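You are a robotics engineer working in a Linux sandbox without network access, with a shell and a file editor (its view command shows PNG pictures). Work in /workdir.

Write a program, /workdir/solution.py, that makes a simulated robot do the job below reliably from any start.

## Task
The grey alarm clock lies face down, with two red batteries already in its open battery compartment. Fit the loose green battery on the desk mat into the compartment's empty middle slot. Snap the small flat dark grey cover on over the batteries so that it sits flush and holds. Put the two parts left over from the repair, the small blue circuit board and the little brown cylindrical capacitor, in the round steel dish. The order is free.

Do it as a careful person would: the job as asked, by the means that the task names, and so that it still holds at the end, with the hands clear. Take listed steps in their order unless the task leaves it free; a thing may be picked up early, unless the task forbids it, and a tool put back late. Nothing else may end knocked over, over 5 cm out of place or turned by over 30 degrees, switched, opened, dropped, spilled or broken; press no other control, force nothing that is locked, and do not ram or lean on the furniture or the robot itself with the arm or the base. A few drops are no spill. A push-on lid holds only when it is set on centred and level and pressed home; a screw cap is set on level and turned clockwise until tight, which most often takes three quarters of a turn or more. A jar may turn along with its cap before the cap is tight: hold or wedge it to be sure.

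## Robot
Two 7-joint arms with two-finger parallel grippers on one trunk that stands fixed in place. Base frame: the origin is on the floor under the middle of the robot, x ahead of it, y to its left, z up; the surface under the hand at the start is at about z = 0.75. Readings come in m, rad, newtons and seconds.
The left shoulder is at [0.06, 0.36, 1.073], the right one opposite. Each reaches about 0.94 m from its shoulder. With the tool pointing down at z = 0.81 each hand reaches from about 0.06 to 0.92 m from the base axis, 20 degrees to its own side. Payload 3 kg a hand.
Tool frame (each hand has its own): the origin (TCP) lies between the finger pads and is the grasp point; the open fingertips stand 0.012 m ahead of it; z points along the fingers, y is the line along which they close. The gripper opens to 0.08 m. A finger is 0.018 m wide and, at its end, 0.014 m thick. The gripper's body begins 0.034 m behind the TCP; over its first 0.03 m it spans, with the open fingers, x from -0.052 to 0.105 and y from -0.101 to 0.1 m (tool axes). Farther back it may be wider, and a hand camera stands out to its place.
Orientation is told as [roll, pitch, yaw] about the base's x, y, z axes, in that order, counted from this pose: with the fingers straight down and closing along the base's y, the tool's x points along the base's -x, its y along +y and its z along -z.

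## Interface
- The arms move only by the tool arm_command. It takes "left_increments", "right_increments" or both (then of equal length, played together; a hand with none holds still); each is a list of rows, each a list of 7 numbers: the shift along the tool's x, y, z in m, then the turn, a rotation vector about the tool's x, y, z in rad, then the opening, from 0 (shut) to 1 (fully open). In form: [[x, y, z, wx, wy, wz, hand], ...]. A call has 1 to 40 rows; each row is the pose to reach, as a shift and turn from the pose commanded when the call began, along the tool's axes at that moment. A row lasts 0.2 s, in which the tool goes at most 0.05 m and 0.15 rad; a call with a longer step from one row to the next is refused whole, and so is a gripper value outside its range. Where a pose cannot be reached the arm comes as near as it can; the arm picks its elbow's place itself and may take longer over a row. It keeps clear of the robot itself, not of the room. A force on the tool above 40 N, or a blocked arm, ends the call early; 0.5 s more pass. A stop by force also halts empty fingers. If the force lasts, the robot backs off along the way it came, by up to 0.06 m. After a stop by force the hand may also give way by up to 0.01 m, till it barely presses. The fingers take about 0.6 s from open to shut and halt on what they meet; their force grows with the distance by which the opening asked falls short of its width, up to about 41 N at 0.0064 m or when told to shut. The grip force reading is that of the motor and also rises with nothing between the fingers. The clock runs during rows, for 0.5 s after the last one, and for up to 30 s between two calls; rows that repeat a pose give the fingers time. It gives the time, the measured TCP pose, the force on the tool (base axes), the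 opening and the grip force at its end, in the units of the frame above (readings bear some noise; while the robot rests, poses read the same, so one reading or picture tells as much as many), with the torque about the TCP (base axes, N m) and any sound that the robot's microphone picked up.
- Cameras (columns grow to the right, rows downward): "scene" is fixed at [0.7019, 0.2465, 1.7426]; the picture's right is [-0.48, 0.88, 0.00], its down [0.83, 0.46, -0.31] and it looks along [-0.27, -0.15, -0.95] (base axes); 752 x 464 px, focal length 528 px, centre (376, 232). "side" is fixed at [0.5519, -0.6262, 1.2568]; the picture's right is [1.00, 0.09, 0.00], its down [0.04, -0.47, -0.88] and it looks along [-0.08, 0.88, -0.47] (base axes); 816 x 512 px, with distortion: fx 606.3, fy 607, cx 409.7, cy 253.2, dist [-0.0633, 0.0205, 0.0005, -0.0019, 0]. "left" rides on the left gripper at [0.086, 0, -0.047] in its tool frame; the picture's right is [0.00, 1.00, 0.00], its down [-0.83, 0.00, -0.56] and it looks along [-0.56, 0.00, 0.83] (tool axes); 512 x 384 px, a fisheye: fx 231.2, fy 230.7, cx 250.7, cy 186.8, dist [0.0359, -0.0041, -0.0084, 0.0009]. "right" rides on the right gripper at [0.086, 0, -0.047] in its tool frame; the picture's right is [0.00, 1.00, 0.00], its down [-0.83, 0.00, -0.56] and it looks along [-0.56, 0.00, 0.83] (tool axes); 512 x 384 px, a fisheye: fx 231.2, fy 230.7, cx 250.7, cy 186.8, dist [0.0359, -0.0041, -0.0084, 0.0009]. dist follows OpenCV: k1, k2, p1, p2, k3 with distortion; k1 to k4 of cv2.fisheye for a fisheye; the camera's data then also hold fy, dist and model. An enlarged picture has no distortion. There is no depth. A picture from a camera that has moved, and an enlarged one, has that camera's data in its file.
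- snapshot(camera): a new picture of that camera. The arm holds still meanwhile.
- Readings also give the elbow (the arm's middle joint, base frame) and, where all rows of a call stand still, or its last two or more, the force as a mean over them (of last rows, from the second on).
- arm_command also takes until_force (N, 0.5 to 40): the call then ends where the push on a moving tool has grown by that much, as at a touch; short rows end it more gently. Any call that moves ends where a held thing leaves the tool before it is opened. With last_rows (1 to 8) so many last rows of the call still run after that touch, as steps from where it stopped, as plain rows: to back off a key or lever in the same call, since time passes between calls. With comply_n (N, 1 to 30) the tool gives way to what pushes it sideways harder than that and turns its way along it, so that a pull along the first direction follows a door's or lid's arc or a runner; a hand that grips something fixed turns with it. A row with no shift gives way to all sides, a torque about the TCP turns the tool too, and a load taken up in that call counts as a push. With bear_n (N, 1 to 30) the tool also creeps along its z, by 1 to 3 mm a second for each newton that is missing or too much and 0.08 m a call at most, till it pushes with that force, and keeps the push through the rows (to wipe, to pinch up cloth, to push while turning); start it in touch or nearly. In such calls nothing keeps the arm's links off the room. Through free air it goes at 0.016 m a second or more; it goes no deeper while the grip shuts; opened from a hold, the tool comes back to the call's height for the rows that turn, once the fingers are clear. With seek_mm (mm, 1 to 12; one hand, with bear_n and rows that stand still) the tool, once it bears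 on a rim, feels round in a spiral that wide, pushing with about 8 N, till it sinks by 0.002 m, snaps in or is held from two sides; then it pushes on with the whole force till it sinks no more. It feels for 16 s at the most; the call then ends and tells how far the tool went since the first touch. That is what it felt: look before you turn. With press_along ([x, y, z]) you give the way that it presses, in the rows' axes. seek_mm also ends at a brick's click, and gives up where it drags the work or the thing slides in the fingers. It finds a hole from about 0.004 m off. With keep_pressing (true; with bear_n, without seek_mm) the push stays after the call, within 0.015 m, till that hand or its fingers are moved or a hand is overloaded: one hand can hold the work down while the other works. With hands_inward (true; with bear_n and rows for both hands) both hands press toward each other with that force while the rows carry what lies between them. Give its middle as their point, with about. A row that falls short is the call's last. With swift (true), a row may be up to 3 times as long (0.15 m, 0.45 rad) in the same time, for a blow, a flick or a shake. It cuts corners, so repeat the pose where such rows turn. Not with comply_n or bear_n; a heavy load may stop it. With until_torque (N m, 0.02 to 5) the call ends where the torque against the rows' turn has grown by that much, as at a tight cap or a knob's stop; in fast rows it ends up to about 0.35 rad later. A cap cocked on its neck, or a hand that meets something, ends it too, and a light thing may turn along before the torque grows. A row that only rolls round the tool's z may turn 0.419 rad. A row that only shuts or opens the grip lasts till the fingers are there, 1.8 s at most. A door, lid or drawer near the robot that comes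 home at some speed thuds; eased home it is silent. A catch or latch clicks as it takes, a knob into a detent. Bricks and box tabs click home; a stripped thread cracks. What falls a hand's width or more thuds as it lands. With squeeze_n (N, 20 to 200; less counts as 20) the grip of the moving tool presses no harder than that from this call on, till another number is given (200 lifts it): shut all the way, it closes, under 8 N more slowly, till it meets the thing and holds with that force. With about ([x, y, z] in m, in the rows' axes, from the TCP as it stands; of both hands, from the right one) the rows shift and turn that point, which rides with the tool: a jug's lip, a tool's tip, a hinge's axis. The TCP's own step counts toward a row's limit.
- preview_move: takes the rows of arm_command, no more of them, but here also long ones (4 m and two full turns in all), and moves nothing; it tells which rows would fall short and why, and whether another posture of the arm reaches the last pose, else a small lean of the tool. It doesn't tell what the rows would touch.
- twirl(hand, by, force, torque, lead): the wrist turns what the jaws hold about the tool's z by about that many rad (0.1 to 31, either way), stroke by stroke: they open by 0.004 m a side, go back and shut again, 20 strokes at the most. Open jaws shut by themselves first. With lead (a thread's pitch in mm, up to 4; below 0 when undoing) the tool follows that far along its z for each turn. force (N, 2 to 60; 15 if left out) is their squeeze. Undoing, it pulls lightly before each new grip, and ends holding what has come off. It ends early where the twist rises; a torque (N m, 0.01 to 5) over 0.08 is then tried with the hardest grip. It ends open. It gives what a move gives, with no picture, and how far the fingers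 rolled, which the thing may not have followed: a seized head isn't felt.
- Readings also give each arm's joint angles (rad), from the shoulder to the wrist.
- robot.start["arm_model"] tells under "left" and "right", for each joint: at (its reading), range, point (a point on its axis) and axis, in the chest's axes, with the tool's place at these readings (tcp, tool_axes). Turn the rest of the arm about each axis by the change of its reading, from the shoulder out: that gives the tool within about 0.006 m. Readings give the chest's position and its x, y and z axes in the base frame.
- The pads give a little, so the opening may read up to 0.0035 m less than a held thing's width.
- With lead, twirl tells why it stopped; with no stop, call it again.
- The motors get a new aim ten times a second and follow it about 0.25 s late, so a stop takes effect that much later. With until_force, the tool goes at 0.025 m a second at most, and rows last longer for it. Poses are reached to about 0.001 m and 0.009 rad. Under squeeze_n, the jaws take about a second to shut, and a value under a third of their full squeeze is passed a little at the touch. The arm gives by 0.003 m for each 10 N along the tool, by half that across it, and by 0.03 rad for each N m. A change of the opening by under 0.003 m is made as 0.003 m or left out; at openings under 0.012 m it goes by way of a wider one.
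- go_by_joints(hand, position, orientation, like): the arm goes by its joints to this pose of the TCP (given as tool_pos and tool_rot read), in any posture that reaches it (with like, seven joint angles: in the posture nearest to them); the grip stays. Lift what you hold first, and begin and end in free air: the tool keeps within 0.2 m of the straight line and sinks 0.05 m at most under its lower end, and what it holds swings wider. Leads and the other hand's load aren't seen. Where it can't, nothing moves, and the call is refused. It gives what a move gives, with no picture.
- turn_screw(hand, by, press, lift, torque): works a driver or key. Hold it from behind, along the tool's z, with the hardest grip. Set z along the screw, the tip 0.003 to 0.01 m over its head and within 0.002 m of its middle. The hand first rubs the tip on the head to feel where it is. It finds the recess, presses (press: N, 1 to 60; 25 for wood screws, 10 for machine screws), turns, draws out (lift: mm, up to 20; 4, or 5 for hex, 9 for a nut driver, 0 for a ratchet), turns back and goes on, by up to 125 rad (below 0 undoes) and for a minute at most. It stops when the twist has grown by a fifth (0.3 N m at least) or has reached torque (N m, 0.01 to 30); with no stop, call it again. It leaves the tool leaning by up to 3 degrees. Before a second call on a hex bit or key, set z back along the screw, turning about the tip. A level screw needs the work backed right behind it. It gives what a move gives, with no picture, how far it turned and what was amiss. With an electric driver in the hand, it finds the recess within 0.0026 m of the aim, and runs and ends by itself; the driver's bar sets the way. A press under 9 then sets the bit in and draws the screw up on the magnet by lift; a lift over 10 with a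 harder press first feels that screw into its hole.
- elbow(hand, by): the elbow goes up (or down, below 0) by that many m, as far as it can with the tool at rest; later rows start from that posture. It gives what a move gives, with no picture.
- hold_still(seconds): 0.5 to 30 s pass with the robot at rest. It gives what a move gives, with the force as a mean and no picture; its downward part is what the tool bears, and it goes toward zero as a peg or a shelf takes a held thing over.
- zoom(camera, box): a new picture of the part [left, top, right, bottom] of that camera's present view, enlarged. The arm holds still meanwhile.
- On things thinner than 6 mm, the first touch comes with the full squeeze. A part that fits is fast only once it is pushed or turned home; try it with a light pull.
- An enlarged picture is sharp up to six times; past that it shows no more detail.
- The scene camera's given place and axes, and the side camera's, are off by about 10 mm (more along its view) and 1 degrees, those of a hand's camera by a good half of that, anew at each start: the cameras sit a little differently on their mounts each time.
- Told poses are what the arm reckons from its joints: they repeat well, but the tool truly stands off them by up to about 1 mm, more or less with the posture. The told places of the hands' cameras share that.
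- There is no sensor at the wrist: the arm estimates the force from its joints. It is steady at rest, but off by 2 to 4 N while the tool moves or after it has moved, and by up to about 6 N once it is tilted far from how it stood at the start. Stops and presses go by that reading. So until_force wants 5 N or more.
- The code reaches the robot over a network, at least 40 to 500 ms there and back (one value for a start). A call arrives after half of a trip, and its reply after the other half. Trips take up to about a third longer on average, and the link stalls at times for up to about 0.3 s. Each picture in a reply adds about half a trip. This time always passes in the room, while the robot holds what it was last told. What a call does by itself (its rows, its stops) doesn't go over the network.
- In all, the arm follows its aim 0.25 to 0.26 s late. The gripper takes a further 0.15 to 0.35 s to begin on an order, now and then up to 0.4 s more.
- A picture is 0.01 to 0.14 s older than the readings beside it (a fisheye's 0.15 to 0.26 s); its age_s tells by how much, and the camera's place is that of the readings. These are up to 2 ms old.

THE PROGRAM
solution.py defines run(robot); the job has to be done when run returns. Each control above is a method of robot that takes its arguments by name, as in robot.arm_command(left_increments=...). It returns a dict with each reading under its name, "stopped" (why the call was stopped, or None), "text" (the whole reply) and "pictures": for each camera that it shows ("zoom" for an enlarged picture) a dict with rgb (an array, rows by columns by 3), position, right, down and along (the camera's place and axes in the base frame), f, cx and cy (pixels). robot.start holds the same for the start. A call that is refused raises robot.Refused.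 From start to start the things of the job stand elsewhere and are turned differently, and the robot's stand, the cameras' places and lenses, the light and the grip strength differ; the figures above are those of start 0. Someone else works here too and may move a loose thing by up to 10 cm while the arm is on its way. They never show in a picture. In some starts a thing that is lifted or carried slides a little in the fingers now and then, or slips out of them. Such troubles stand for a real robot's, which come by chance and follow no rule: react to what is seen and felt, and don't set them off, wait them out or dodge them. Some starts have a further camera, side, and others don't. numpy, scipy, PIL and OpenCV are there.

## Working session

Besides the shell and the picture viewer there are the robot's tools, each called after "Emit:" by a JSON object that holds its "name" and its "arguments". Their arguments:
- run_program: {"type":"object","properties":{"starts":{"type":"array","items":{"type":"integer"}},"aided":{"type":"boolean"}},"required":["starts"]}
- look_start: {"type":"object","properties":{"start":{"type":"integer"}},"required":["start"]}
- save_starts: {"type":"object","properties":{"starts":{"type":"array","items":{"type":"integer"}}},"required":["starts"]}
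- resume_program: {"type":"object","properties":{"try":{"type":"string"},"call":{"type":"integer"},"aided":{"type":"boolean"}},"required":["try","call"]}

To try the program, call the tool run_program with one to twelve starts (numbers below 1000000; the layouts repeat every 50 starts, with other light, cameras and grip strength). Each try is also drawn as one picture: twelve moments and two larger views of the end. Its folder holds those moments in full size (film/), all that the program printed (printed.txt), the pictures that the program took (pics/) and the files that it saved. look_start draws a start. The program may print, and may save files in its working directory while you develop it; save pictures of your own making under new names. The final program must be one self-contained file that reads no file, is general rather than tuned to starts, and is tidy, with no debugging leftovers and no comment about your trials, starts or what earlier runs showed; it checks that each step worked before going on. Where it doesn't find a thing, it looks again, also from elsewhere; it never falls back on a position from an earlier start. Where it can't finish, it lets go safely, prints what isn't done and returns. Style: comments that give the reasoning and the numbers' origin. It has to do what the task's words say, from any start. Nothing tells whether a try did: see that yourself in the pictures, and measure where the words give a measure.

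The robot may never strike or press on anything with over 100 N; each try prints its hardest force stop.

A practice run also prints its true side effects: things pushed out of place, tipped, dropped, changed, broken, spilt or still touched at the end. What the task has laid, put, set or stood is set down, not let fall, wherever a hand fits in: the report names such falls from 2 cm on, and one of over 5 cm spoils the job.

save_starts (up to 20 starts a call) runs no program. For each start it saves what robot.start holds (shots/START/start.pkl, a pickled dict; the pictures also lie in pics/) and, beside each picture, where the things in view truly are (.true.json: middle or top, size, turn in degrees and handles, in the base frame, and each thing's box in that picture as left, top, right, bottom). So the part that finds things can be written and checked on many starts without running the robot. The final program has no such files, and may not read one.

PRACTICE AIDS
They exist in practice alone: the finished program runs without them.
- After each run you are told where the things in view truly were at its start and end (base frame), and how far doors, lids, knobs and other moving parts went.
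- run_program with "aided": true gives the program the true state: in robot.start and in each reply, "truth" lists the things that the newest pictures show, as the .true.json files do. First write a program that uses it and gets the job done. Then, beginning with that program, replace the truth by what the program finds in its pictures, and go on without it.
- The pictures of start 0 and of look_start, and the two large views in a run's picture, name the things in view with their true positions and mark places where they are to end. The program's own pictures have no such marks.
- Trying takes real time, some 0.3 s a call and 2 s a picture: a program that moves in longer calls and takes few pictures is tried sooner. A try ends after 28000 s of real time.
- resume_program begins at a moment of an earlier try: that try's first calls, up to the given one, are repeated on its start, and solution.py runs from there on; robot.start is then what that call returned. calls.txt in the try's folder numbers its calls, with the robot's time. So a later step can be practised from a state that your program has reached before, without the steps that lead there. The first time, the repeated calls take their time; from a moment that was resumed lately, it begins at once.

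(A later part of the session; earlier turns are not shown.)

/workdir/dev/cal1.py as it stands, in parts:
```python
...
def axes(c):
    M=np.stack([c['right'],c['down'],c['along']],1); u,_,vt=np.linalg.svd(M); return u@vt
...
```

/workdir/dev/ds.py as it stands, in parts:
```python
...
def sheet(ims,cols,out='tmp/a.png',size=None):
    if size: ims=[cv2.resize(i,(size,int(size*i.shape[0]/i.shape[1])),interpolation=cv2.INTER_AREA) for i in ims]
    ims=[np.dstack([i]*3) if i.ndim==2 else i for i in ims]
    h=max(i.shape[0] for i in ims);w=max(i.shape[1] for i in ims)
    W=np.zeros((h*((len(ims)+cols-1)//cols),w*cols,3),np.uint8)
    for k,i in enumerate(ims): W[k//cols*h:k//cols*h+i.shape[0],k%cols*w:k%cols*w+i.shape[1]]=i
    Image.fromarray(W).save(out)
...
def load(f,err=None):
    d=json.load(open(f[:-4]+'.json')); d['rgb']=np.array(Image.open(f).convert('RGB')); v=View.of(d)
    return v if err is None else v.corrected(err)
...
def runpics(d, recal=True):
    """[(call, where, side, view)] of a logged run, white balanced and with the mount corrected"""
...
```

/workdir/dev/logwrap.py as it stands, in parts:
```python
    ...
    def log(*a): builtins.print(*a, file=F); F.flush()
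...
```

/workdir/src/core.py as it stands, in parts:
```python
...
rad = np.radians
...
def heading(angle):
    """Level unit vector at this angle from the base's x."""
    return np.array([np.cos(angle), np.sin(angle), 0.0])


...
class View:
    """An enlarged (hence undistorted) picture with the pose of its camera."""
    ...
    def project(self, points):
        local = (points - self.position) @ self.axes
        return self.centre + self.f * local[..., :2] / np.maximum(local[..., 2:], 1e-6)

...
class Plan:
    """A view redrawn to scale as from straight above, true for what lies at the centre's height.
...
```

```bash
cd /workdir; sed -n 420,470p src/job.py; cat dev/logwrap.py; cat dev/ds.py; cat dev/ev.py; cat dev/lg.sh dev/pic.sh dev/mont.py
```

```text
        lay_cover(hand, cover)
        if not cover_in_place(hand.locate(COVER), hand.desk.seen[COMPARTMENT]):
            raise Setback("the cover does not lie centred on the compartment")
    if not press_cover(hand, hand.desk.seen[COMPARTMENT]):
        hand.pick(COVER, hand.locate(COVER))
        hand.set_down(hand.desk.vacated[COVER])
        fit_battery(hand)
        raise Setback("the cover did not snap")
    if not cover_in_place(hand.locate(COVER), hand.desk.seen[COMPARTMENT]):
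        raise Setback("the cover does not lie centred on the compartment")


def attempt(hand, other, step, tries):
    """Do a step, afresh after each setback; what went wrong last, or None once it is done."""
    other.park()
    for _ in range(tries):
        try:
            if not hand.ready:
                hand.prepare()
            step(hand)
            return None
        except Setback as setback:
            trouble = str(setback)
            print('SETBACK', trouble[:90])  #dbg
            hand.let_go()
    return trouble


def run(robot):
    desk = Desk()
    left, right = Worker(robot, "left", desk), Worker(robot, "right", desk)
    undone = {"battery": "not begun", "cover": "not begun"}
    for last in (False, False, True):
        for kind, offset in ((BOARD, 0.018), (CAPACITOR, -0.026)):
            undone[kind.name] = attempt(right, left, lambda hand: put_in_dish(hand, kind, offset), 3)
        if last or not undone["cover"]:
            break
        if undone["battery"]:
            undone["battery"] = attempt(left, right, fit_battery, 4)
        if not undone["battery"]:
            undone["cover"] = attempt(left, right, fit_cover, 6)
    left.park()
    right.park()
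    for name, trouble in undone.items():
        if trouble:
            print(f"Not done: the {name} ({trouble}).")


_run = run
def run(robot):
    import traceback, time, inspect, builtins
    np.set_printoptions(suppress=True, precision=4, linewidth=200)
    F = open('log.txt', 'w'); T = {}; S = dict(n=0, pics=0, inhand={}, t=0, slot=None, ev=[])
    def log(*a): builtins.print(*a, file=F); F.flush()
    globals()['print'] = lambda *a: log(f'[{S["n"]}]', *a)
    names = {'small battery': 'bat', 'capacitor': 'cap', 'salvaged circuit board': 'pcb', 'battery cover': 'cov', 'steel parts dish': 'dish', 'alarm clock': 'clock'}
    def merge(r, where):
        for t in r.get('truth', []):
            if t['name'] == 'centre clock battery slot': S['slot'] = np.array(t['top']), rad(t['yaw'])
        for t in r.get('truth', []):
            if t['name'] not in names: continue
            n = names[t['name']]; p = np.array(t['centre']); held = None
            if n == 'bat' and S['slot'] is not None:
                d = p - S['slot'][0]
                if abs(d @ heading(S['slot'][1])) < 0.008 and 0.007 < abs(d @ heading(S['slot'][1] + np.pi / 2)) < 0.016 and 0.78 < p[2] < 0.7865: continue
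            if 'left_tool_pos' not in r:
                T.setdefault(n, t); continue
            for side in ('left', 'right'):
                if r[side + '_gripper_force'] > 8 and r[side + '_width'] > 0.003:
                    ro = r[side + '_tool_rot']; A = tool_axes(ro[2], ro[1], ro[0]); loc = A.T @ (p - r[side + '_tool_pos'])
                    if abs(loc[0]) < 0.025 and -0.005 < loc[2] < 0.0175 and abs(loc[1]) < 0.01 and n not in ('dish', 'clock'):
                        held = np.r_[loc * 1000, np.degrees(wrap(rad(t['yaw']) - ro[2], 0, np.pi)), t['tilt'], np.degrees(ro[1]), r[side + '_width'] * 1000]
            if held is not None:
                old = S['inhand'].get(n)
                slid = old is not None and (np.abs(old[:3] - held[:3]).max() > 1.6 or abs(old[3] - held[3]) > 2.5)
                log(f'    [{S["n"]}] t{S["t"]:.1f} {"SLID" if slid else "held"} {n}', np.round(held, 1), t['centre'], t['foot_top_z'], where)
                if old is None or slid: S['inhand'][n] = held
                T[n] = t
            else:
                S['inhand'].pop(n, None)
                far = np.linalg.norm(np.array(T.setdefault(n, t)['centre']) - p)
                if far > 0.0025:
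                    log(f'    [{S["n"]}] t{S["t"]:.1f} {"JUMP" if far > 0.012 else "now"} {n}', t['centre'], t['yaw'], t['tilt'], t['foot_top_z'], 'from', T[n]['centre'], where); T[n] = t
    class Px:
        start = robot.start
        Refused = robot.Refused
        def __getattr__(s, k):
            def f(**kw):
                r = getattr(robot, k)(**kw); S['n'] += 1; S['pics'] += k == 'zoom'; S['t'] = r.get('t', S['t'])
                fr = inspect.currentframe(); st = []
                while fr: st.append(fr.f_code.co_name); fr = fr.f_back
                where = '<'.join(x for x in st[1:8] if x not in ('follow', 'run', '<lambda>', '<module>', 'move'))
                if k == 'zoom': log(f'      [{S["n"]}] pic {S["pics"]}', where, np.round(r['pictures']['zoom']['position'], 3))
                else:
                    side = 'left' if 'left_increments' in kw else 'right'
                    log(f'      [{S["n"]}] mv', where, side, r[side + '_tool_pos'], np.round(np.degrees(r[side + '_tool_rot']), 1), 'w', r[side + '_width'], 'gf', r[side + '_gripper_force'], 'F', r[side + '_ft_force'], 'stop' if r['stopped'] else '')
                merge(r, where)
                odd = [l[:260] for l in r['text'].split('\n') if k != 'zoom' and not l.startswith(('left', 'right', 't:', 'chest', 'truth')) and 'changed by as much' not in l]
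                if odd: log(f'    [{S["n"]}] ODD', where, odd)
                return r
            return f
    merge(robot.start, 'start'); t0 = time.process_time()
    try: _run(Px())
    except Exception: log(traceback.format_exc()); builtins.print('CRASH')
    log('calls', S['n'], 'pics', S['pics'], 't', S['t'], 'cpu', round(time.process_time() - t0))
import sys,glob,pickle,time,os
exec(open('src/core.py').read())
exec(open('src/see.py').read())
from PIL import Image
np.set_printoptions(suppress=True,precision=4,linewidth=200)
def sets():
    for f in sorted(glob.glob('runs/*/data.pkl')):
        D,T=pickle.load(open(f,'rb')); name=f.split('/')[1]
        V=[(tag,side,View(**v),t) for tag,side,v,t in D]
        cf=f'tmp/cal_{name}.pkl'
        if os.path.exists(cf): E=pickle.load(open(cf,'rb'))
        else:
            E={}
            spot=at_height(np.mean([T[n]['centre'] for n in('small battery','capacitor','salvaged circuit board')],0),MAT_Z)
            for s in('left','right'):
                t=time.time(); E[s]=mount_error([v for tag,side,v,_ in V if tag=='cal' and side==s],spot); print(name,s,E[s]*1000,time.time()-t)
            pickle.dump(E,open(cf,'wb'))
        yield name,[(tag,side,v if tag=='survey' else v.corrected(E[side][:6]),t) for tag,side,v,t in V],T
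def sheet(ims,cols,out='tmp/a.png',size=None):
    if size: ims=[cv2.resize(i,(size,int(size*i.shape[0]/i.shape[1])),interpolation=cv2.INTER_AREA) for i in ims]
    ims=[np.dstack([i]*3) if i.ndim==2 else i for i in ims]
    h=max(i.shape[0] for i in ims);w=max(i.shape[1] for i in ims)
    W=np.zeros((h*((len(ims)+cols-1)//cols),w*cols,3),np.uint8)
    for k,i in enumerate(ims): W[k//cols*h:k//cols*h+i.shape[0],k%cols*w:k%cols*w+i.shape[1]]=i
    Image.fromarray(W).save(out)
import json
def load(f,err=None):
    d=json.load(open(f[:-4]+'.json')); d['rgb']=np.array(Image.open(f).convert('RGB')); v=View.of(d)
    return v if err is None else v.corrected(err)
import re
def runpics(d, recal=True):
    """[(call, where, side, view)] of a logged run, white balanced and with the mount corrected"""
    L=open(d+'/log.txt').read(); fs=sorted(glob.glob(d+'/pics/*_zoom.png')); out=[]; side=None; gains={}
    for l in L.split('\n'):
        m=re.match(r'\s*\[(\d+)\] mv \S* (left|right) ',l)
        if m: side=m[2]
        m=re.match(r'\s*\[(\d+)\] pic (\d+) (\S+)',l)
        if m:
            v=load(fs[int(m[2])-1]); g=gains.setdefault(side,white_balance(v.rgb)) if side not in gains else gains[side]
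            v.rgb=np.clip(np.rint(v.rgb*g),0,255).astype(np.uint8); out.append([int(m[1]),m[3],side,v])
    cf='tmp/cal2_'+d.split('/')[-1]+'.pkl'
    if os.path.exists(cf): E=pickle.load(open(cf,'rb'))
    else:
        E={}
        for s in gains:
            V=[v for _,w,sd,v in out if sd==s and 'calibration' in w][-6:]
            E[s]=mount_error(V,V[3].on_plane(V[3].centre,MAT_Z))
        pickle.dump(E,open(cf,'wb'))
    return [(n,w,s,v.corrected(E[s])) for n,w,s,v in out]
exec(open('dev/ds.py').read())
def tp(T,n):
    t=T[n]; p=np.array(t.get('centre',t.get('top'))); y=rad(t['yaw'])
    if n=='capacitor': p=p+0.009*heading(y)
    if n=='battery cover' or 'slot' in n: y+=np.pi
    return p,y
def show(tag,F,v,c,reach,scale,T,n,per=2*np.pi):
    t0=time.time(); res=sorted(F(v,np.array(c),reach,scale),key=lambda t:-t.score); p,y=tp(T,n)
    s=' | '.join('%.1f %.1f %.1fd z%.1f s%.2f'%((r.pos-p)@heading(y)*1000,(r.pos-p)@heading(y+np.pi/2)*1000,np.degrees(wrap(r.yaw-y,0,per)),(r.pos-p)[2]*1000,r.score) for r in res)
    return s
N=dict(cap=(find_capacitor,'capacitor',np.pi),pcb=(find_board,'salvaged circuit board',np.pi),bat=(find_battery,'small battery',2*np.pi),dish=(find_dish,'steel parts dish',1e-9),slot=(find_compartment,'centre clock battery slot',2*np.pi),cov=(find_cover,'battery cover',2*np.pi))
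close=dict(cap=[9],pcb=[10],bat=[11,19],dish=[12],slot=[20,21,22],cov=[23,24,25])
S=list(sets())
for k in sys.argv[1:] or N:
    F,n,per=N[k]; print('==',k); t0=time.time()
    for name,V,T in S:
        out=[]
        for i,c in enumerate([(0.58,0.45),(0.58,0.15),(0.58,-0.13)]): out.append(show(k,F,V[i][2],[*c,MAT_Z],0.25,0.0008,V[i][3] if n in V[i][3] else T,n,per))
        out.append('CLOSE')
        for i in close[k]: out.append(show(k,F,V[i][2],at_height(tp(V[i][3],n)[0],MAT_Z)+[0.004,-0.003,0],0.06,0.0002,V[i][3],n,per))
        print(name[9:],out)
    print(time.time()-t0)
#!/bin/sh
# short log of runs: lg.sh 023
for d in /workdir/runs/$1_start${2:-*}; do echo "== $(basename $d)"; grep -v '^      \|\] t[0-9.]* held\| now clock' $d/log.txt | cut -c1-${3:-190}; done
#!/bin/sh
# pic.sh run_start call -> file of the zoom taken at that log call number
n=$(grep -a "\[$2\] pic " /workdir/runs/$1/log.txt | sed 's/.* pic \([0-9]*\) .*/\1/'); ls /workdir/runs/$1/pics/*_zoom.png | sed -n "${n}p"
import sys
from PIL import Image, ImageDraw
out,cols,size=sys.argv[1],int(sys.argv[2]),int(sys.argv[3]); fs=sys.argv[4:]
ims=[Image.open(f).convert('RGB') for f in fs]
ims=[i.resize((size,int(i.height*size/i.width)),Image.LANCZOS) for i in ims]
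h=max(i.height for i in ims)
W=Image.new('RGB',(cols*size,h*((len(ims)+cols-1)//cols)))
for k,(i,f) in enumerate(zip(ims,fs)):
    ImageDraw.Draw(i).text((3,3),f[-40:].replace('runs/','').replace('pics/','').replace('.png',''),fill='yellow')
    W.paste(i,((k%cols)*size,(k//cols)*h))
W.save(out)
```

```bash
cd /workdir; ls runs | tr '\n' ' '; echo; dev/lg.sh 024 9 170 | tail -80
```

```text
004_start0 005_start0 006_start0 007_start0 008_start0 009_start0 010_start0 011_start0 012_start0 013_start0 014_start0 015_start0 016_start0 017_start0 018_start1 018_start2 019_start1 019_start2 020_start53 020_start54 020_start55 020_start56 020_start57 020_start58 020_start59 020_start60 021_start0 021_start1 021_start2 022_start0 023_start0 023_start2 023_start34 023_start49 023_start9 024_start0 024_start10 024_start18 024_start26 024_start27 024_start9 
== 024_start9
    [6] t8.4 JUMP dish [0.612, -0.158, 0.774] -90.0 0 [0.753, 0.795] from [0.63, -0.1, 0.774] look<calibration_views<prepare<attempt
    [8] t9.5 now dish [0.611, -0.162, 0.774] -90.0 0 [0.753, 0.795] from [0.612, -0.158, 0.774] rise<look<calibration_views<prepare<attempt
[19]    mount right [0.0009931161135538975, -0.000639195995393219, -0.009578725663895688, 0.0034772927891271376, -0.007475076069266125, 0.003669128729383374, 0.0017322843
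[36]    grasp circuit board [ 0.3763 -0.1312  0.755 ] turn 0 open 0.038 True room 0.1 floor 0.753
[40]    glance circuit board (array([ 3.3, -1.4,  0. ]), np.float64(0.3), 0.94)
[42]    touch 0.7534
    [46] t64.6 JUMP pcb [0.487, -0.142, 0.757] 130.0 0 [0.753, 0.761] from [0.376, -0.131, 0.807] settle<carry<put_in_dish<attempt
    [46] ODD settle<carry<put_in_dish<attempt ['stopped in row 6 (right hand): the held thing left the tool; the commanded pose is now the measured one']
[46] SETBACK stopped in row 6 (right hand): the held thing left the tool; the commanded pose is now the
[54]    grasp circuit board [ 0.4865 -0.142   0.755 ] turn 0 open 0.038 True room 0.0141 floor 0.753
[58]    glance circuit board (array([ 2.8, -2.9,  0. ]), np.float64(-0.0), 0.94)
[60]    touch 0.7534
[66]    dishscore 0.19 [0.002 0.001]
[66]    glance dish None
[67]    dish floor 0.0006
[79]    grasp capacitor [ 0.5295 -0.0598  0.759 ] turn 0 open 0.018 True room 0.029 floor 0.753
[83]    glance capacitor (array([ 1. , -4.9, 12.7]), np.float64(-2.1), np.float64(0.89))
[85]    touch 0.7534
[92]    dishscore 0.24 [0.005 0.   ]
[92]    glance dish None
[93]    dish floor 0.0005
[124] SETBACK the capacitor is nowhere to be seen
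[149] SETBACK the capacitor is nowhere to be seen
[174] SETBACK the capacitor is nowhere to be seen
[195]    mount left [0.006937863203522847, 0.0030295213373859615, -0.006760482767949245, 0.006015218203789369, -0.015946487180456555, 0.0077059682720267255, 0.00239783528
[202]    grasp battery [ 0.4439 -0.0199  0.7582] turn 0 open 0.0165 True room 0.1 floor 0.753
[206]    glance battery (array([-0.5,  0.1,  5.7]), np.float64(-0.1), 0.95)
[208]    touch 0.7534
[214]    glance battery compartment (array([ 0. , -0.9,  0. ]), np.float64(0.8), 0.63)
[219]    lay short 0.0001
    [221] t336.9 now bat [0.553, 0.225, 0.79] -95.0 15 [0.779, 0.801] from [0.553, 0.227, 0.795] set_opening<release<lay_battery<fit_battery<attempt
[225]    battery [-1.9 -0.5] -0.9
    [233] t355.1 now bat [0.554, 0.228, 0.789] -96.0 14 [0.779, 0.8] from [0.553, 0.225, 0.79] pinch<fit_battery<attempt
    [235] t358.0 now bat [0.555, 0.225, 0.789] -95.0 12 [0.779, 0.798] from [0.554, 0.228, 0.789] pinch<fit_battery<attempt
[239]    battery [-0.3 -0.7] -1.6
[244]    press 0.7971 0.7971 [0.4 0.7 1.4]
    [253] t385.5 now bat [0.556, 0.224, 0.786] -96.0 3 [0.78, 0.792] from [0.555, 0.225, 0.789] pinch<fit_battery<attempt
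[259]    battery [-0.2 -1.1] -0.5
    [264] t404.7 now bat [0.555, 0.222, 0.784] -96.0 0 [0.779, 0.789] from [0.556, 0.224, 0.786] bear<press_battery<fit_battery<attempt
[264]    press 0.7903 0.7898 [-0.9  0.9 12.1]
[268]    battery [-0.3 -1.4] -0.7
[271]    cover [196.5  23.7] 5.3 0.756 0.81
[271]    grasp cover [0.5512 0.4187 0.756 ] turn 0 open 0.046 True room 0.1 floor 0.753
[275]    glance cover (array([-0.3, -0.6,  0. ]), np.float64(0.0), 0.68)
[277]    touch 0.7537
[283]    glance battery compartment (array([0.4, 0.3, 0. ]), np.float64(-0.5), 0.63)
[286]    cover touch 0.7939
[291]    cover [-0.1 -0.8] -0.2 0.7971 0.81
    [298] ODD bear<press_cover<fit_cover<attempt ['heard: snap']
[298]    snap snap 17 [-1.8  0.6 12.7] 0.7956 0.7941
[300]    after 0.7944
[304]    cover [-0.1 -1.7] -0.2 0.7953 0.8
[332] SETBACK the capacitor is nowhere to be seen
[361] SETBACK the capacitor is nowhere to be seen
[386] SETBACK the capacitor is nowhere to be seen
[388] Not done: the capacitor (the capacitor is nowhere to be seen).
calls 388 pics 126 t 603.2 cpu 21
```

```bash
cd /workdir; dev/lg.sh 024 26 170 | head -60; dev/lg.sh 024 27 170 | head -60; grep -a "pic " runs/024_start9/log.txt | sed -n 22,40p
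```

```text
== 024_start26
[19]    mount right [0.002333289732897466, 0.005218512406603945, 0.00641546834891777, 0.008868612225487946, -0.010139859296629606, 0.008604425739697495, 0.001595194329228
[25]    grasp circuit board [ 0.4478 -0.1586  0.755 ] turn 0 open 0.038 True room 0.0089 floor 0.753
[30]    glance circuit board None
[30] SETBACK the circuit board is no longer where it was
[36]    grasp circuit board [ 0.4478 -0.1586  0.755 ] turn 0 open 0.038 True room 0.0087 floor 0.753
[40]    glance circuit board None
[40] SETBACK the circuit board is no longer where it was
[46]    grasp circuit board [ 0.4476 -0.1586  0.755 ] turn 0 open 0.038 True room 0.0087 floor 0.753
[50]    glance circuit board None
[50] SETBACK the circuit board is no longer where it was
[56]    grasp capacitor [ 0.5226 -0.0037  0.759 ] turn 0 open 0.018 True room 0.0314 floor 0.753
[60]    glance capacitor (array([-1.5,  0.6,  7.3]), np.float64(-1.3), np.float64(0.92))
[62]    touch 0.7536
[68]    dishscore 0.3 [0.004 0.001]
[68]    glance dish (array([ 4.,  1., 28.]), np.float64(0.0), 0.3)
[69]    dish floor 0.0005
[100]    mount left [6.40967756105647e-06, 0.003737513796640761, -0.0020591455150612767, 0.003080983098364292, 0.0014734137333524378, 0.005826085204190634, 0.000699813398
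[107]    grasp battery [ 0.459  -0.2092  0.7582] turn 0 open 0.0165 True room 0.0054 floor 0.753
[111]    glance battery (array([ 2.7, -0.2,  0. ]), np.float64(-0.2), 0.96)
[113]    touch 0.7532
[119]    glance battery compartment (array([ 0.3, -0. ,  0. ]), np.float64(0.4), 0.8)
[124]    lay short -0.0002
    [126] t191.1 now bat [0.603, 0.223, 0.79] -95.0 15 [0.779, 0.8] from [0.604, 0.226, 0.796] set_opening<release<lay_battery<fit_battery<attempt
[130]    battery [-1.4 -0.8] -1.6
    [135] t205.2 now bat [0.603, 0.22, 0.79] -95.0 16 [0.779, 0.801] from [0.603, 0.223, 0.79] pinch<fit_battery<attempt
    [137] t208.2 now bat [0.604, 0.223, 0.79] -95.0 15 [0.779, 0.8] from [0.603, 0.22, 0.79] pinch<fit_battery<attempt
    [138] t209.7 now bat [0.605, 0.227, 0.79] -96.0 15 [0.779, 0.801] from [0.604, 0.223, 0.79] pinch<fit_battery<attempt
[144]    battery [ 0.4 -0.1] -2.9
[149]    press 0.7969 0.7969 [ 0.3  0.3 -1.3]
    [158] t241.5 now bat [0.606, 0.226, 0.786] -95.0 11 [0.779, 0.793] from [0.605, 0.227, 0.79] pinch<fit_battery<attempt
[164]    battery [ 0.2 -0.2] -1.3
[169]    press 0.7902 0.7897 [ 1.4 -0.2  9.7]
    [170] t262.6 now bat [0.604, 0.227, 0.784] -95.0 8 [0.778, 0.79] from [0.606, 0.226, 0.786] rise<press_battery<fit_battery<attempt
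[173]    battery [-0.1 -0.4] -0.4
[176]    cover [191.3  19. ] 4.5 0.756 0.83
[176]    grasp cover [0.6003 0.4192 0.756 ] turn 0 open 0.046 True room 0.1 floor 0.753
[180]    glance cover (array([-0.3,  0.9,  0. ]), np.float64(0.0), 0.69)
[182]    touch 0.7534
[188]    glance battery compartment (array([-0.2,  0.1,  0. ]), np.float64(-0.2), 0.84)
[191]    cover touch 0.7937
[196]    cover [ 0.6 -0.3] -0.3 0.7952 0.83
    [205] ODD bear<press_cover<fit_cover<attempt ['heard: snap']
[205]    snap snap 23 [-3.8  0.5 16. ] 0.7953 0.7939
[207]    after 0.7942
[211]    cover [ 0.5 -0.7] -0.3 0.7934 0.83
[217]    grasp circuit board [ 0.4475 -0.1588  0.755 ] turn 0 open 0.038 True room 0.0697 floor 0.753
[221]    glance circuit board None
[221] SETBACK the circuit board is no longer where it was
[227]    grasp circuit board [ 0.4478 -0.1588  0.755 ] turn 0 open 0.038 True room 0.068 floor 0.753
[231]    glance circuit board None
[231] SETBACK the circuit board is no longer where it was
[237]    grasp circuit board [ 0.4477 -0.1588  0.755 ] turn 0 open 0.038 True room 0.0694 floor 0.753
[241]    glance circuit board None
[241] SETBACK the circuit board is no longer where it was
[247] Not done: the circuit board (the circuit board is no longer where it was).
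calls 247 pics 64 t 386.2 cpu 18
== 024_start27
[19]    mount right [-0.007170240813061744, -0.0037207878661350466, 0.007029399497769443, -0.009218354794555376, -0.031768445153955854, -0.004071534981468204, 0.006197888
[29]    grasp circuit board [ 0.3833 -0.1161  0.755 ] turn 0 open 0.038 True room 0.0048 floor 0.753
[33]    glance circuit board (array([-1.2, -2.7, 10.4]), np.float64(-0.4), 0.83)
    [35] t52.0 now pcb [0.377, -0.118, 0.763] 83.0 39 [0.75, 0.777] from [0.379, -0.118, 0.757] touch<pick<put_in_dish<attempt
    [36] t53.8 now pcb [0.384, -0.119, 0.757] 84.0 0 [0.753, 0.761] from [0.377, -0.118, 0.763] touch<pick<put_in_dish<attempt
[36]    touch 0.7535
[43]    dishscore 0.26 [ 0.    -0.011]
[43]    glance dish None
[44]    dish floor 0.0003
[58]    grasp capacitor [ 0.4145 -0.0639  0.759 ] turn 0 open 0.018 True room 0.0163 floor 0.753
[62]    glance capacitor None
[62] SETBACK the capacitor is no longer where it was
[68]    grasp capacitor [ 0.4148 -0.0643  0.759 ] turn 0 open 0.018 True room 0.0165 floor 0.753
[72]    glance capacitor None
[72] SETBACK the capacitor is no longer where it was
[78]    grasp capacitor [ 0.4137 -0.065   0.759 ] turn 0 open 0.018 True room 0.0168 floor 0.753
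[82]    glance capacitor None
[82] SETBACK the capacitor is no longer where it was
[105]    mount left [0.0024416589817626744, -0.0020539931613030547, 0.0017272238716871406, -0.005165285669005294, -0.009176700070345167, 0.005774538722584489, 0.000231177
[113]    grasp battery [ 0.4241 -0.106   0.7582] turn 0 open 0.0165 True room 0.0227 floor 0.753
[117]    glance battery (array([1. , 3.9, 7.8]), np.float64(-0.1), 0.92)
[119]    touch 0.7542
    [125] t196.3 SLID bat [-9.8  0.6  8.4 -0.3  1.   0.   9.2] [0.56, 0.297, 0.808] [0.803, 0.813] settle<carry<approach_slot<lay_battery<fit_battery
[126]    glance battery compartment (array([-0. ,  0.2,  0. ]), np.float64(0.2), 0.68)
[131]    lay short 0.0
    [133] t209.7 now bat [0.551, 0.224, 0.789] -97.0 15 [0.779, 0.8] from [0.551, 0.225, 0.796] set_opening<release<lay_battery<fit_battery<attempt
[137]    battery [-0.9  0.2] -2.8
    [143] t225.9 now bat [0.553, 0.222, 0.789] -97.0 15 [0.779, 0.8] from [0.551, 0.224, 0.789] pinch<fit_battery<attempt
    [145] t229.1 now bat [0.554, 0.226, 0.789] -97.0 15 [0.779, 0.8] from [0.553, 0.222, 0.789] pinch<fit_battery<attempt
[151]    battery [0.  0.2] -2.3
[156]    press 0.798 0.798 [ 0.4 -0.5  1.3]
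    [165] t262.7 now bat [0.555, 0.226, 0.786] -95.0 3 [0.78, 0.792] from [0.554, 0.226, 0.789] pinch<fit_battery<attempt
[171]    battery [-0.  -0.4] -0.6
    [176] t283.4 now bat [0.554, 0.224, 0.784] -95.0 1 [0.779, 0.79] from [0.555, 0.226, 0.786] touch<feel<press_battery<fit_battery<attempt
[177]    press 0.791 0.7902 [-2.5  0.5 12.9]
[181]    battery [-0.  -0.8] -0.1
[184]    cover [193.1  21.1] 4.5 0.756 0.82
[184]    grasp cover [0.5504 0.4203 0.756 ] turn 0 open 0.046 True room 0.1 floor 0.753
[188]    glance cover (array([0. , 0.6, 0. ]), np.float64(0.5), 0.69)
[190]    touch 0.7542
[196]    glance battery compartment (array([0.1, 0.3, 0. ]), np.float64(0.3), 0.84)
    [199] t328.1 now bat [0.554, 0.227, 0.784] -95.0 0 [0.779, 0.789] from [0.554, 0.224, 0.784] touch<lay_cover<fit_cover<attempt
[199]    cover touch 0.7947
[204]    cover [ 1.1 -0.7] 0.2 0.7952 0.83
    [213] ODD bear<press_cover<fit_cover<attempt ['heard: snap']
[213]    snap snap 23 [-4.4  1.8 17.5] 0.7961 0.7945
[215]    after 0.795
[219]    cover [ 1.8 -0.5] 0.2 0.7934 0.82
[229]    grasp capacitor [ 0.4178 -0.0554  0.759 ] turn 0 open 0.018 True room 0.0876 floor 0.753
[234]    glance capacitor None
[234] SETBACK the capacitor is no longer where it was
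[240]    grasp capacitor [ 0.4151 -0.0643  0.759 ] turn 0 open 0.018 True room 0.0906 floor 0.753
[244]    glance capacitor None
[244] SETBACK the capacitor is no longer where it was
[250]    grasp capacitor [ 0.4146 -0.064   0.759 ] turn 0 open 0.018 True room 0.1 floor 0.753
[254]    glance capacitor None
[254] SETBACK the capacitor is no longer where it was
[256] Not done: the capacitor (the capacitor is no longer where it was).
calls 256 pics 67 t 420.0 cpu 17
      [58] pic 22 picture<glance<pick<put_in_dish<attempt [ 0.431 -0.076  0.864]
      [66] pic 23 picture<glance<put_in_dish<attempt [ 0.62  -0.073  0.864]
      [72] pic 24 picture<look<close_look<locate<put_in_dish<attempt [ 0.628 -0.158  0.944]
      [74] pic 25 picture<look<close_look<locate<put_in_dish<attempt [ 0.61  -0.159  1.003]
      [76] pic 26 picture<look<close_look<locate<put_in_dish<attempt [ 0.61  -0.16   1.003]
      [78] pic 27 picture<look<close_look<locate<put_in_dish<attempt [ 0.528 -0.059  0.942]
      [79] pic 28 picture<obstacles<pick<put_in_dish<attempt [ 0.528 -0.059  0.942]
      [83] pic 29 picture<glance<pick<put_in_dish<attempt [ 0.543 -0.144  0.865]
      [92] pic 30 picture<glance<put_in_dish<attempt [ 0.578 -0.076  0.864]
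      [99] pic 31 picture<look<close_look<locate<put_in_dish<attempt [ 0.585 -0.162  0.944]
      [101] pic 32 picture<look<leads<locate<put_in_dish<attempt [ 0.585 -0.165  1.052]
      [103] pic 33 picture<look<survey<leads<locate<put_in_dish [ 0.499 -0.129  1.133]
      [105] pic 34 picture<look<survey<leads<locate<put_in_dish [ 0.638 -0.078  1.132]
      [108] pic 35 picture<look<close_look<locate<put_in_dish<attempt [0.664 0.068 0.944]
      [110] pic 36 picture<look<close_look<locate<put_in_dish<attempt [ 0.679 -0.001  0.942]
      [113] pic 37 picture<look<survey<leads<locate<put_in_dish [ 0.57  -0.199  1.133]
      [115] pic 38 picture<look<survey<leads<locate<put_in_dish [ 0.71  -0.148  1.133]
      [118] pic 39 picture<look<survey<leads<locate<put_in_dish [ 0.429 -0.06   1.132]
      [120] pic 40 picture<look<survey<leads<locate<put_in_dish [ 0.569 -0.011  1.133]
```

```bash
cd /workdir; ls runs/024_start9 runs/024_start9/pics | head -30; ls runs/024_start9/pics | grep -c true; ls shots | tr '\n' ' '; ls shots/0 shots/0/pics; python3 dev/mont.py tmp/a.png 3 480 $(dev/pic.sh 024_start9 99) $(dev/pic.sh 024_start9 101) $(dev/pic.sh 024_start27 62) $(dev/pic.sh 024_start26 30) $(dev/pic.sh 024_start9 66) $(dev/pic.sh 024_start9 92)
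```

```text
runs/024_start9:
calls.txt
film
film.png
log.txt
pics
printed.txt
solution.py

runs/024_start9/pics:
000_left.json
000_left.png
000_right.json
000_right.png
000_scene.json
000_scene.png
000_side.json
000_side.png
003_zoom.json
003_zoom.png
006_zoom.json
006_zoom.png
008_zoom.json
008_zoom.png
012_zoom.json
012_zoom.png
014_zoom.json
014_zoom.png
018_zoom.json
018_zoom.png
0
0 1 10 11 12 13 14 15 16 17 18 19 2 20 21 22 23 24 25 26 27 28 29 3 30 31 32 33 34 35 36 37 38 39 4 40 41 42 43 44 45 46 47 48 49 5 6 7 8 9 shots/0:
pics
start.pkl

shots/0/pics:
000_left.json
000_left.png
000_left.true.json
000_right.json
000_right.png
000_right.true.json
000_scene.json
000_scene.png
000_scene.true.json
000_side.json
000_side.png
000_side.true.json
```

View /workdir/tmp/a.png

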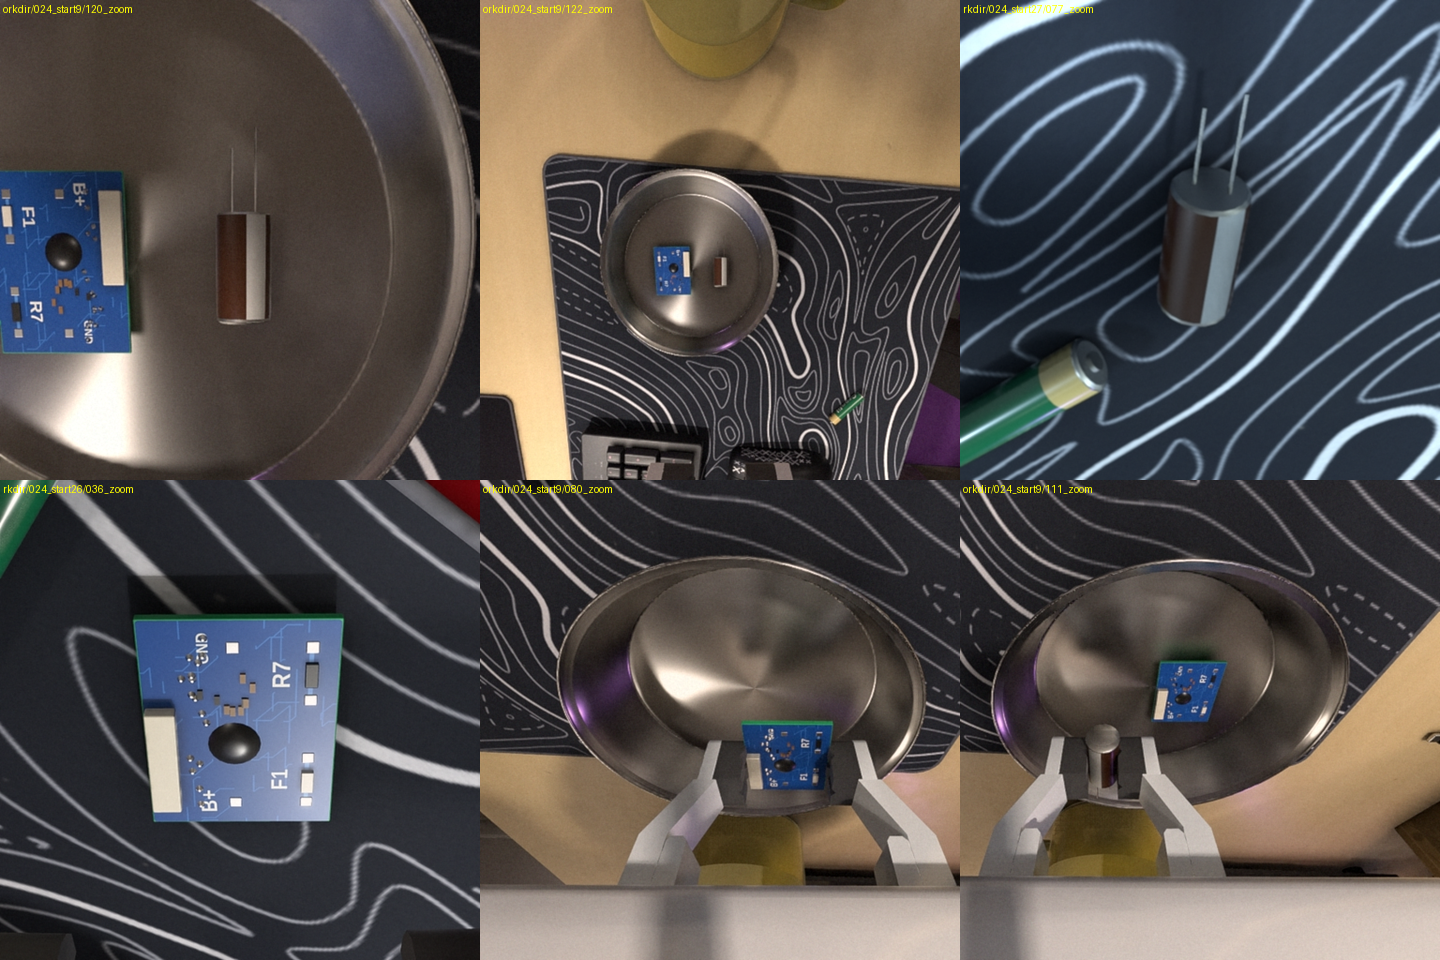

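```bash
cd /workdir; cat >> dev/ds.py <<'EOF'
AT=pickle.load(open('tmp/alltruth.pkl','rb'))
NAMES={'bat':'small battery','cap':'capacitor','pcb':'salvaged circuit board','cov':'battery cover','dish':'steel parts dish'}
def track(d,n):
    """call -> (centre, yaw deg, held) of thing n in an aided logged run"""
    s=int(d.split('start')[1])%50; T=AT[s]
    t=T[NAMES[n]]; ev=[(0,np.array(t['centre']),t['yaw'],False)]
    for l in open(d+'/log.txt'):
        m=re.match(r'\s*\[(\d+)\] t[\d.]+ (JUMP|now) '+n+r' (\[.*?\]) (\S+) ',l)
        if m: ev.append((int(m[1]),np.array(eval(m[3])),float(m[4]),False))
        m=re.match(r'\s*\[(\d+)\] t[\d.]+ (held|SLID) '+n+r' \[(.*?)\] (\[.*?\])',l)
        if m: ev.append((int(m[1]),np.array(eval(m[4])),None,True))
    return lambda c:[e for e in ev if e[0]<=c][-1]
EOF
python3 - <<'EOF'
exec(open('dev/ds.py').read())
print(type(AT),list(AT)[:5]); print(AT[9] if 9 in AT else None)
EOF
grep -a "mv look<close_look" runs/024_start9/log.txt | head -5; grep -a "held cap" runs/024_start9/log.txt | tail -3
```

```text
<class 'dict'> [0, 1, 2, 3, 4]
{'small battery': {'name': 'small battery', 'centre': [0.436, -0.028, 0.758], 'size': [0.044, 0.01, 0.01], 'yaw': 52.0, 'tilt': 0, 'foot_top_z': [0.753, 0.763], 'box': [40, 97, 64, 122]}, 'centre clock battery slot': {'name': 'centre clock battery slot', 'top': [0.553, 0.225, 0.779], 'size': [0.047, 0.012], 'yaw': -95.0}, 'alarm clock': {'name': 'alarm clock', 'centre': [0.555, 0.246, 0.772], 'size': [0.15, 0.07, 0.039], 'yaw': -95.0, 'tilt': 0, 'foot_top_z': [0.753, 0.792], 'box': [147, 137, 247, 193]}, 'salvaged circuit board': {'name': 'salvaged circuit board', 'centre': [0.376, -0.131, 0.757], 'size': [0.042, 0.032, 0.008], 'yaw': 157.0, 'tilt': 0, 'foot_top_z': [0.753, 0.761], 'box': [5, 72,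 27, 108]}, 'steel parts dish': {'name': 'steel parts dish', 'centre': [0.63, -0.1, 0.774], 'size': [0.15, 0.146, 0.042], 'yaw': -90.0, 'tilt': 0, 'foot_top_z': [0.753, 0.795], 'box': [28, 173, 83, 235]}, 'capacitor': {'name': 'capacitor', 'centre': [0.529, -0.051, 0.759], 'size': [0.043, 0.012, 0.012], 'yaw': -81.0, 'tilt': 0, 'foot_top_z': [0.753, 0.765], 'box': [49, 152, 64, 161]}, 'test lead plug': {'name': 'test lead plug', 'centre': [0.435, 0.276, 0.787], 'size': [0.021, 0.009, 0.015], 'yaw': -5.0, 'tilt': 0, 'foot_top_z': [0.78, 0.795], 'box': [204, 80, 214, 100]}, 'range dial': {'name': 'range dial', 'centre': [0.431, 0.325, 0.783], 'handles': [[0.431, 0.325, 0.786]], 'moves': 'turns', 'axis': [0.0, 0.0, -1.0], 'pivot': [0.431, 0.325, 0.779], 'now': 135.0, 'shut_open': [0.0, 270.0], 'box': [234, 72, 260, 98]}, 'monitor power button': {'name': 'monitor power button', 'centre': [0.87, -0.027, 0.963], 'moves': 'slides', 'axis': [1.0, 0.04, 0.0], 'now': -0.0, 'shut_open': [0.0, 0.002]}, 'multimeter': {'name': 'multimeter', 'centre': [0.431, 0.329, 0.766], 'size': [0.068, 0.126, 0.026], 'yaw': -5.0, 'tilt': 0, 'foot_top_z': [0.753, 0.779], 'box': [199, 57, 304, 113]}, 'ribbon cable': {'name': 'ribbon cable', 'centre': [0.517, 0.246, 0.777], 'corners': [[0.527, 0.237, 0.788], [0.528, 0.254, 0.788], [0.512, 0.254, 0.765], [0.513, 0.237, 0.766]], 'top_z': 0.788, 'own_corners': [[0.514, 0.254, 0.762], [0.514, 0.237, 0.762], [0.527, 0.237, 0.788], [0.528, 0.254, 0.788]], 'lies_open': 0.53, 'box': [187, 139, 201, 156]}, 'test probe': {'name': 'test probe', 'centre': [0.507, 0.321, 0.759], 'size': [0.112, 0.013, 0.013], 'yaw': -88.0, 'tilt': 2, 'foot_top_z': [0.751, 0.767], 'box': [209, 130, 287, 139]}, 'space key': {'name': 'space key', 'centre': [0.617, 0.325, 0.782], 'moves':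 'slides', 'axis': [0.0, 0.0, -1.0], 'now': -0.0, 'shut_open': [0.0, 0.004], 'box': [213, 196, 285, 208]}}
      [21] mv look<close_look<locate<put_in_dish right [0.5615, -0.1018, 0.9328] [   0.    15.8 -179.9] w 0.0799 gf 0.0 F [0.4, 1.7, 0.6] 
      [23] mv look<close_look<locate<put_in_dish right [0.5414, -0.161, 0.9326] [  0.2  16.3 179.6] w 0.0799 gf 0.0 F [1.4, 0.4, 0.0] 
      [34] mv look<close_look<locate<put_in_dish right [0.4364, -0.1558, 0.8722] [  0.4  15.9 -21.7] w 0.0799 gf 0.1 F [1.9, 0.3, 1.3] 
      [48] mv look<close_look<locate<put_in_dish right [0.6795, -0.1611, 0.9335] [ 0.1 15.8  0.3] w 0.0 gf 13.0 F [0.4, 1.4, -0.8] 
      [50] mv look<close_look<locate<put_in_dish right [0.566, -0.2085, 0.8725] [ -0.2  15.9 -61.8] w 0.0 gf 13.3 F [1.5, 0.0, 0.2] 
    [90] t131.0 held cap [-8.9  0.3  6.2 -0.2  0.   0.2 11.5] [0.586, -0.171, 0.81] [0.803, 0.816] settle<carry<put_in_dish<attempt
    [91] t131.9 held cap [-8.7  0.3  6.2  0.2  0.  -0.2 11.5] [0.586, -0.171, 0.81] [0.804, 0.816] settle<carry<put_in_dish<attempt
    [93] t137.1 held cap [-8.5 -0.3  6.5  0.2  0.  -0.2 11.5] [0.586, -0.171, 0.773] [0.767, 0.779] touch<put_in_dish<attempt
```

```bash
cd /workdir; cat > dev/mkset.py <<'EOF'
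# caches (run, call, where, side, view, truths) of all logged aided runs given
exec(open('dev/ds.py').read())
for d in sys.argv[1:]:
    f='tmp/set_'+d.split('/')[-1]+'.pkl'
    if os.path.exists(f): continue
    tr={n:track(d,n) for n in NAMES}
    out=[(d.split('/')[-1],c,w,s,v.__dict__,{n:tr[n](c)[1:] for n in tr}) for c,w,s,v in runpics(d) if 'calibration' not in w]
    pickle.dump(out,open(f,'wb')); print(f,len(out))
EOF
python3 dev/mkset.py runs/024_* 2>&1 | grep -v fit; python3 dev/mkset.py runs/023_* 2>&1 | grep -v fit | tail; du -sh tmp; df -h . | tail -1; free -g | head -2
```

```text
Traceback (most recent call last):
  File "/workdir/dev/mkset.py", line 6, in <module>
    tr={n:track(d,n) for n in NAMES}
          ~~~~~^^^^^
  File "<string>", line 55, in track
KeyError: 'battery cover'
Traceback (most recent call last):
  File "/workdir/dev/mkset.py", line 6, in <module>
    tr={n:track(d,n) for n in NAMES}
          ~~~~~^^^^^
  File "<string>", line 55, in track
KeyError: 'battery cover'
37M	tmp
/dev/vda        252G  2.7G   79G   4% /
               total        used        free      shared  buff/cache   available
Mem:               3           0           3           0           0           3
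```

```bash
cd /workdir; sed -i "s/    t=T\[NAMES\[n\]\]; ev=/    t=T.get(NAMES[n]) or dict(centre=np.array(T['centre clock battery slot']['top'])+[-0.003,0.195,-0.023],yaw=-90); ev=/" dev/ds.py; python3 dev/mkset.py runs/024_* 2>&1 | grep -v fit; python3 dev/mkset.py runs/023_* 2>&1 | grep -v fit | tail; du -sh tmp
```

```text
tmp/set_024_start0.pkl 54
tmp/set_024_start10.pkl 43
tmp/set_024_start18.pkl 37
tmp/set_024_start26.pkl 52
tmp/set_024_start27.pkl 55
tmp/set_024_start9.pkl 114
tmp/set_023_start0.pkl 59
tmp/set_023_start2.pkl 38
tmp/set_023_start34.pkl 43
tmp/set_023_start49.pkl 39
tmp/set_023_start9.pkl 74
493M	tmp
```

```bash
cd /workdir; cat >> dev/ds.py <<'EOF'
def allpics(pat='*'):
    for f in sorted(glob.glob(f'tmp/set_{pat}.pkl')):
        for r,c,w,s,v,t in pickle.load(open(f,'rb')): yield r,c,w,s,View(**v),t
def visible(v,p,m=0.08):
    q=v.project(p); h,w=v.rgb.shape[:2]
    return ((p-v.position)@v.axes[:,2]>0.03) and m*w<q[0]<(1-m)*w and m*h<q[1]<(1-m)*h
EOF
python3 - <<'EOF'
exec(open('dev/ds.py').read())
ims=[];seen={}
for r,c,w,s,v,t in allpics():
    p,y,held=t['cap']
    if held or y is None or not visible(v,p): continue
    kind='wide' if v.position[2]>1.02 else 'glance' if 'glance' in w else 'close'
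    key=(r,kind,p[2]>0.768)
    seen[key]=seen.get(key,0)+1
    if seen[key]>2: continue
    b=p+0.009*heading(rad(y))
    im=Plan(v,b,0.024,0.0004,rad(y)).rgb.copy()
    cv2.putText(im,f'{r[2]}.{r[9:]} {c}',(2,10),0,0.35,(255,255,0))
    ims.append(im)
print(len(ims)); sheet(ims,12)
EOF
```

```text
50
```

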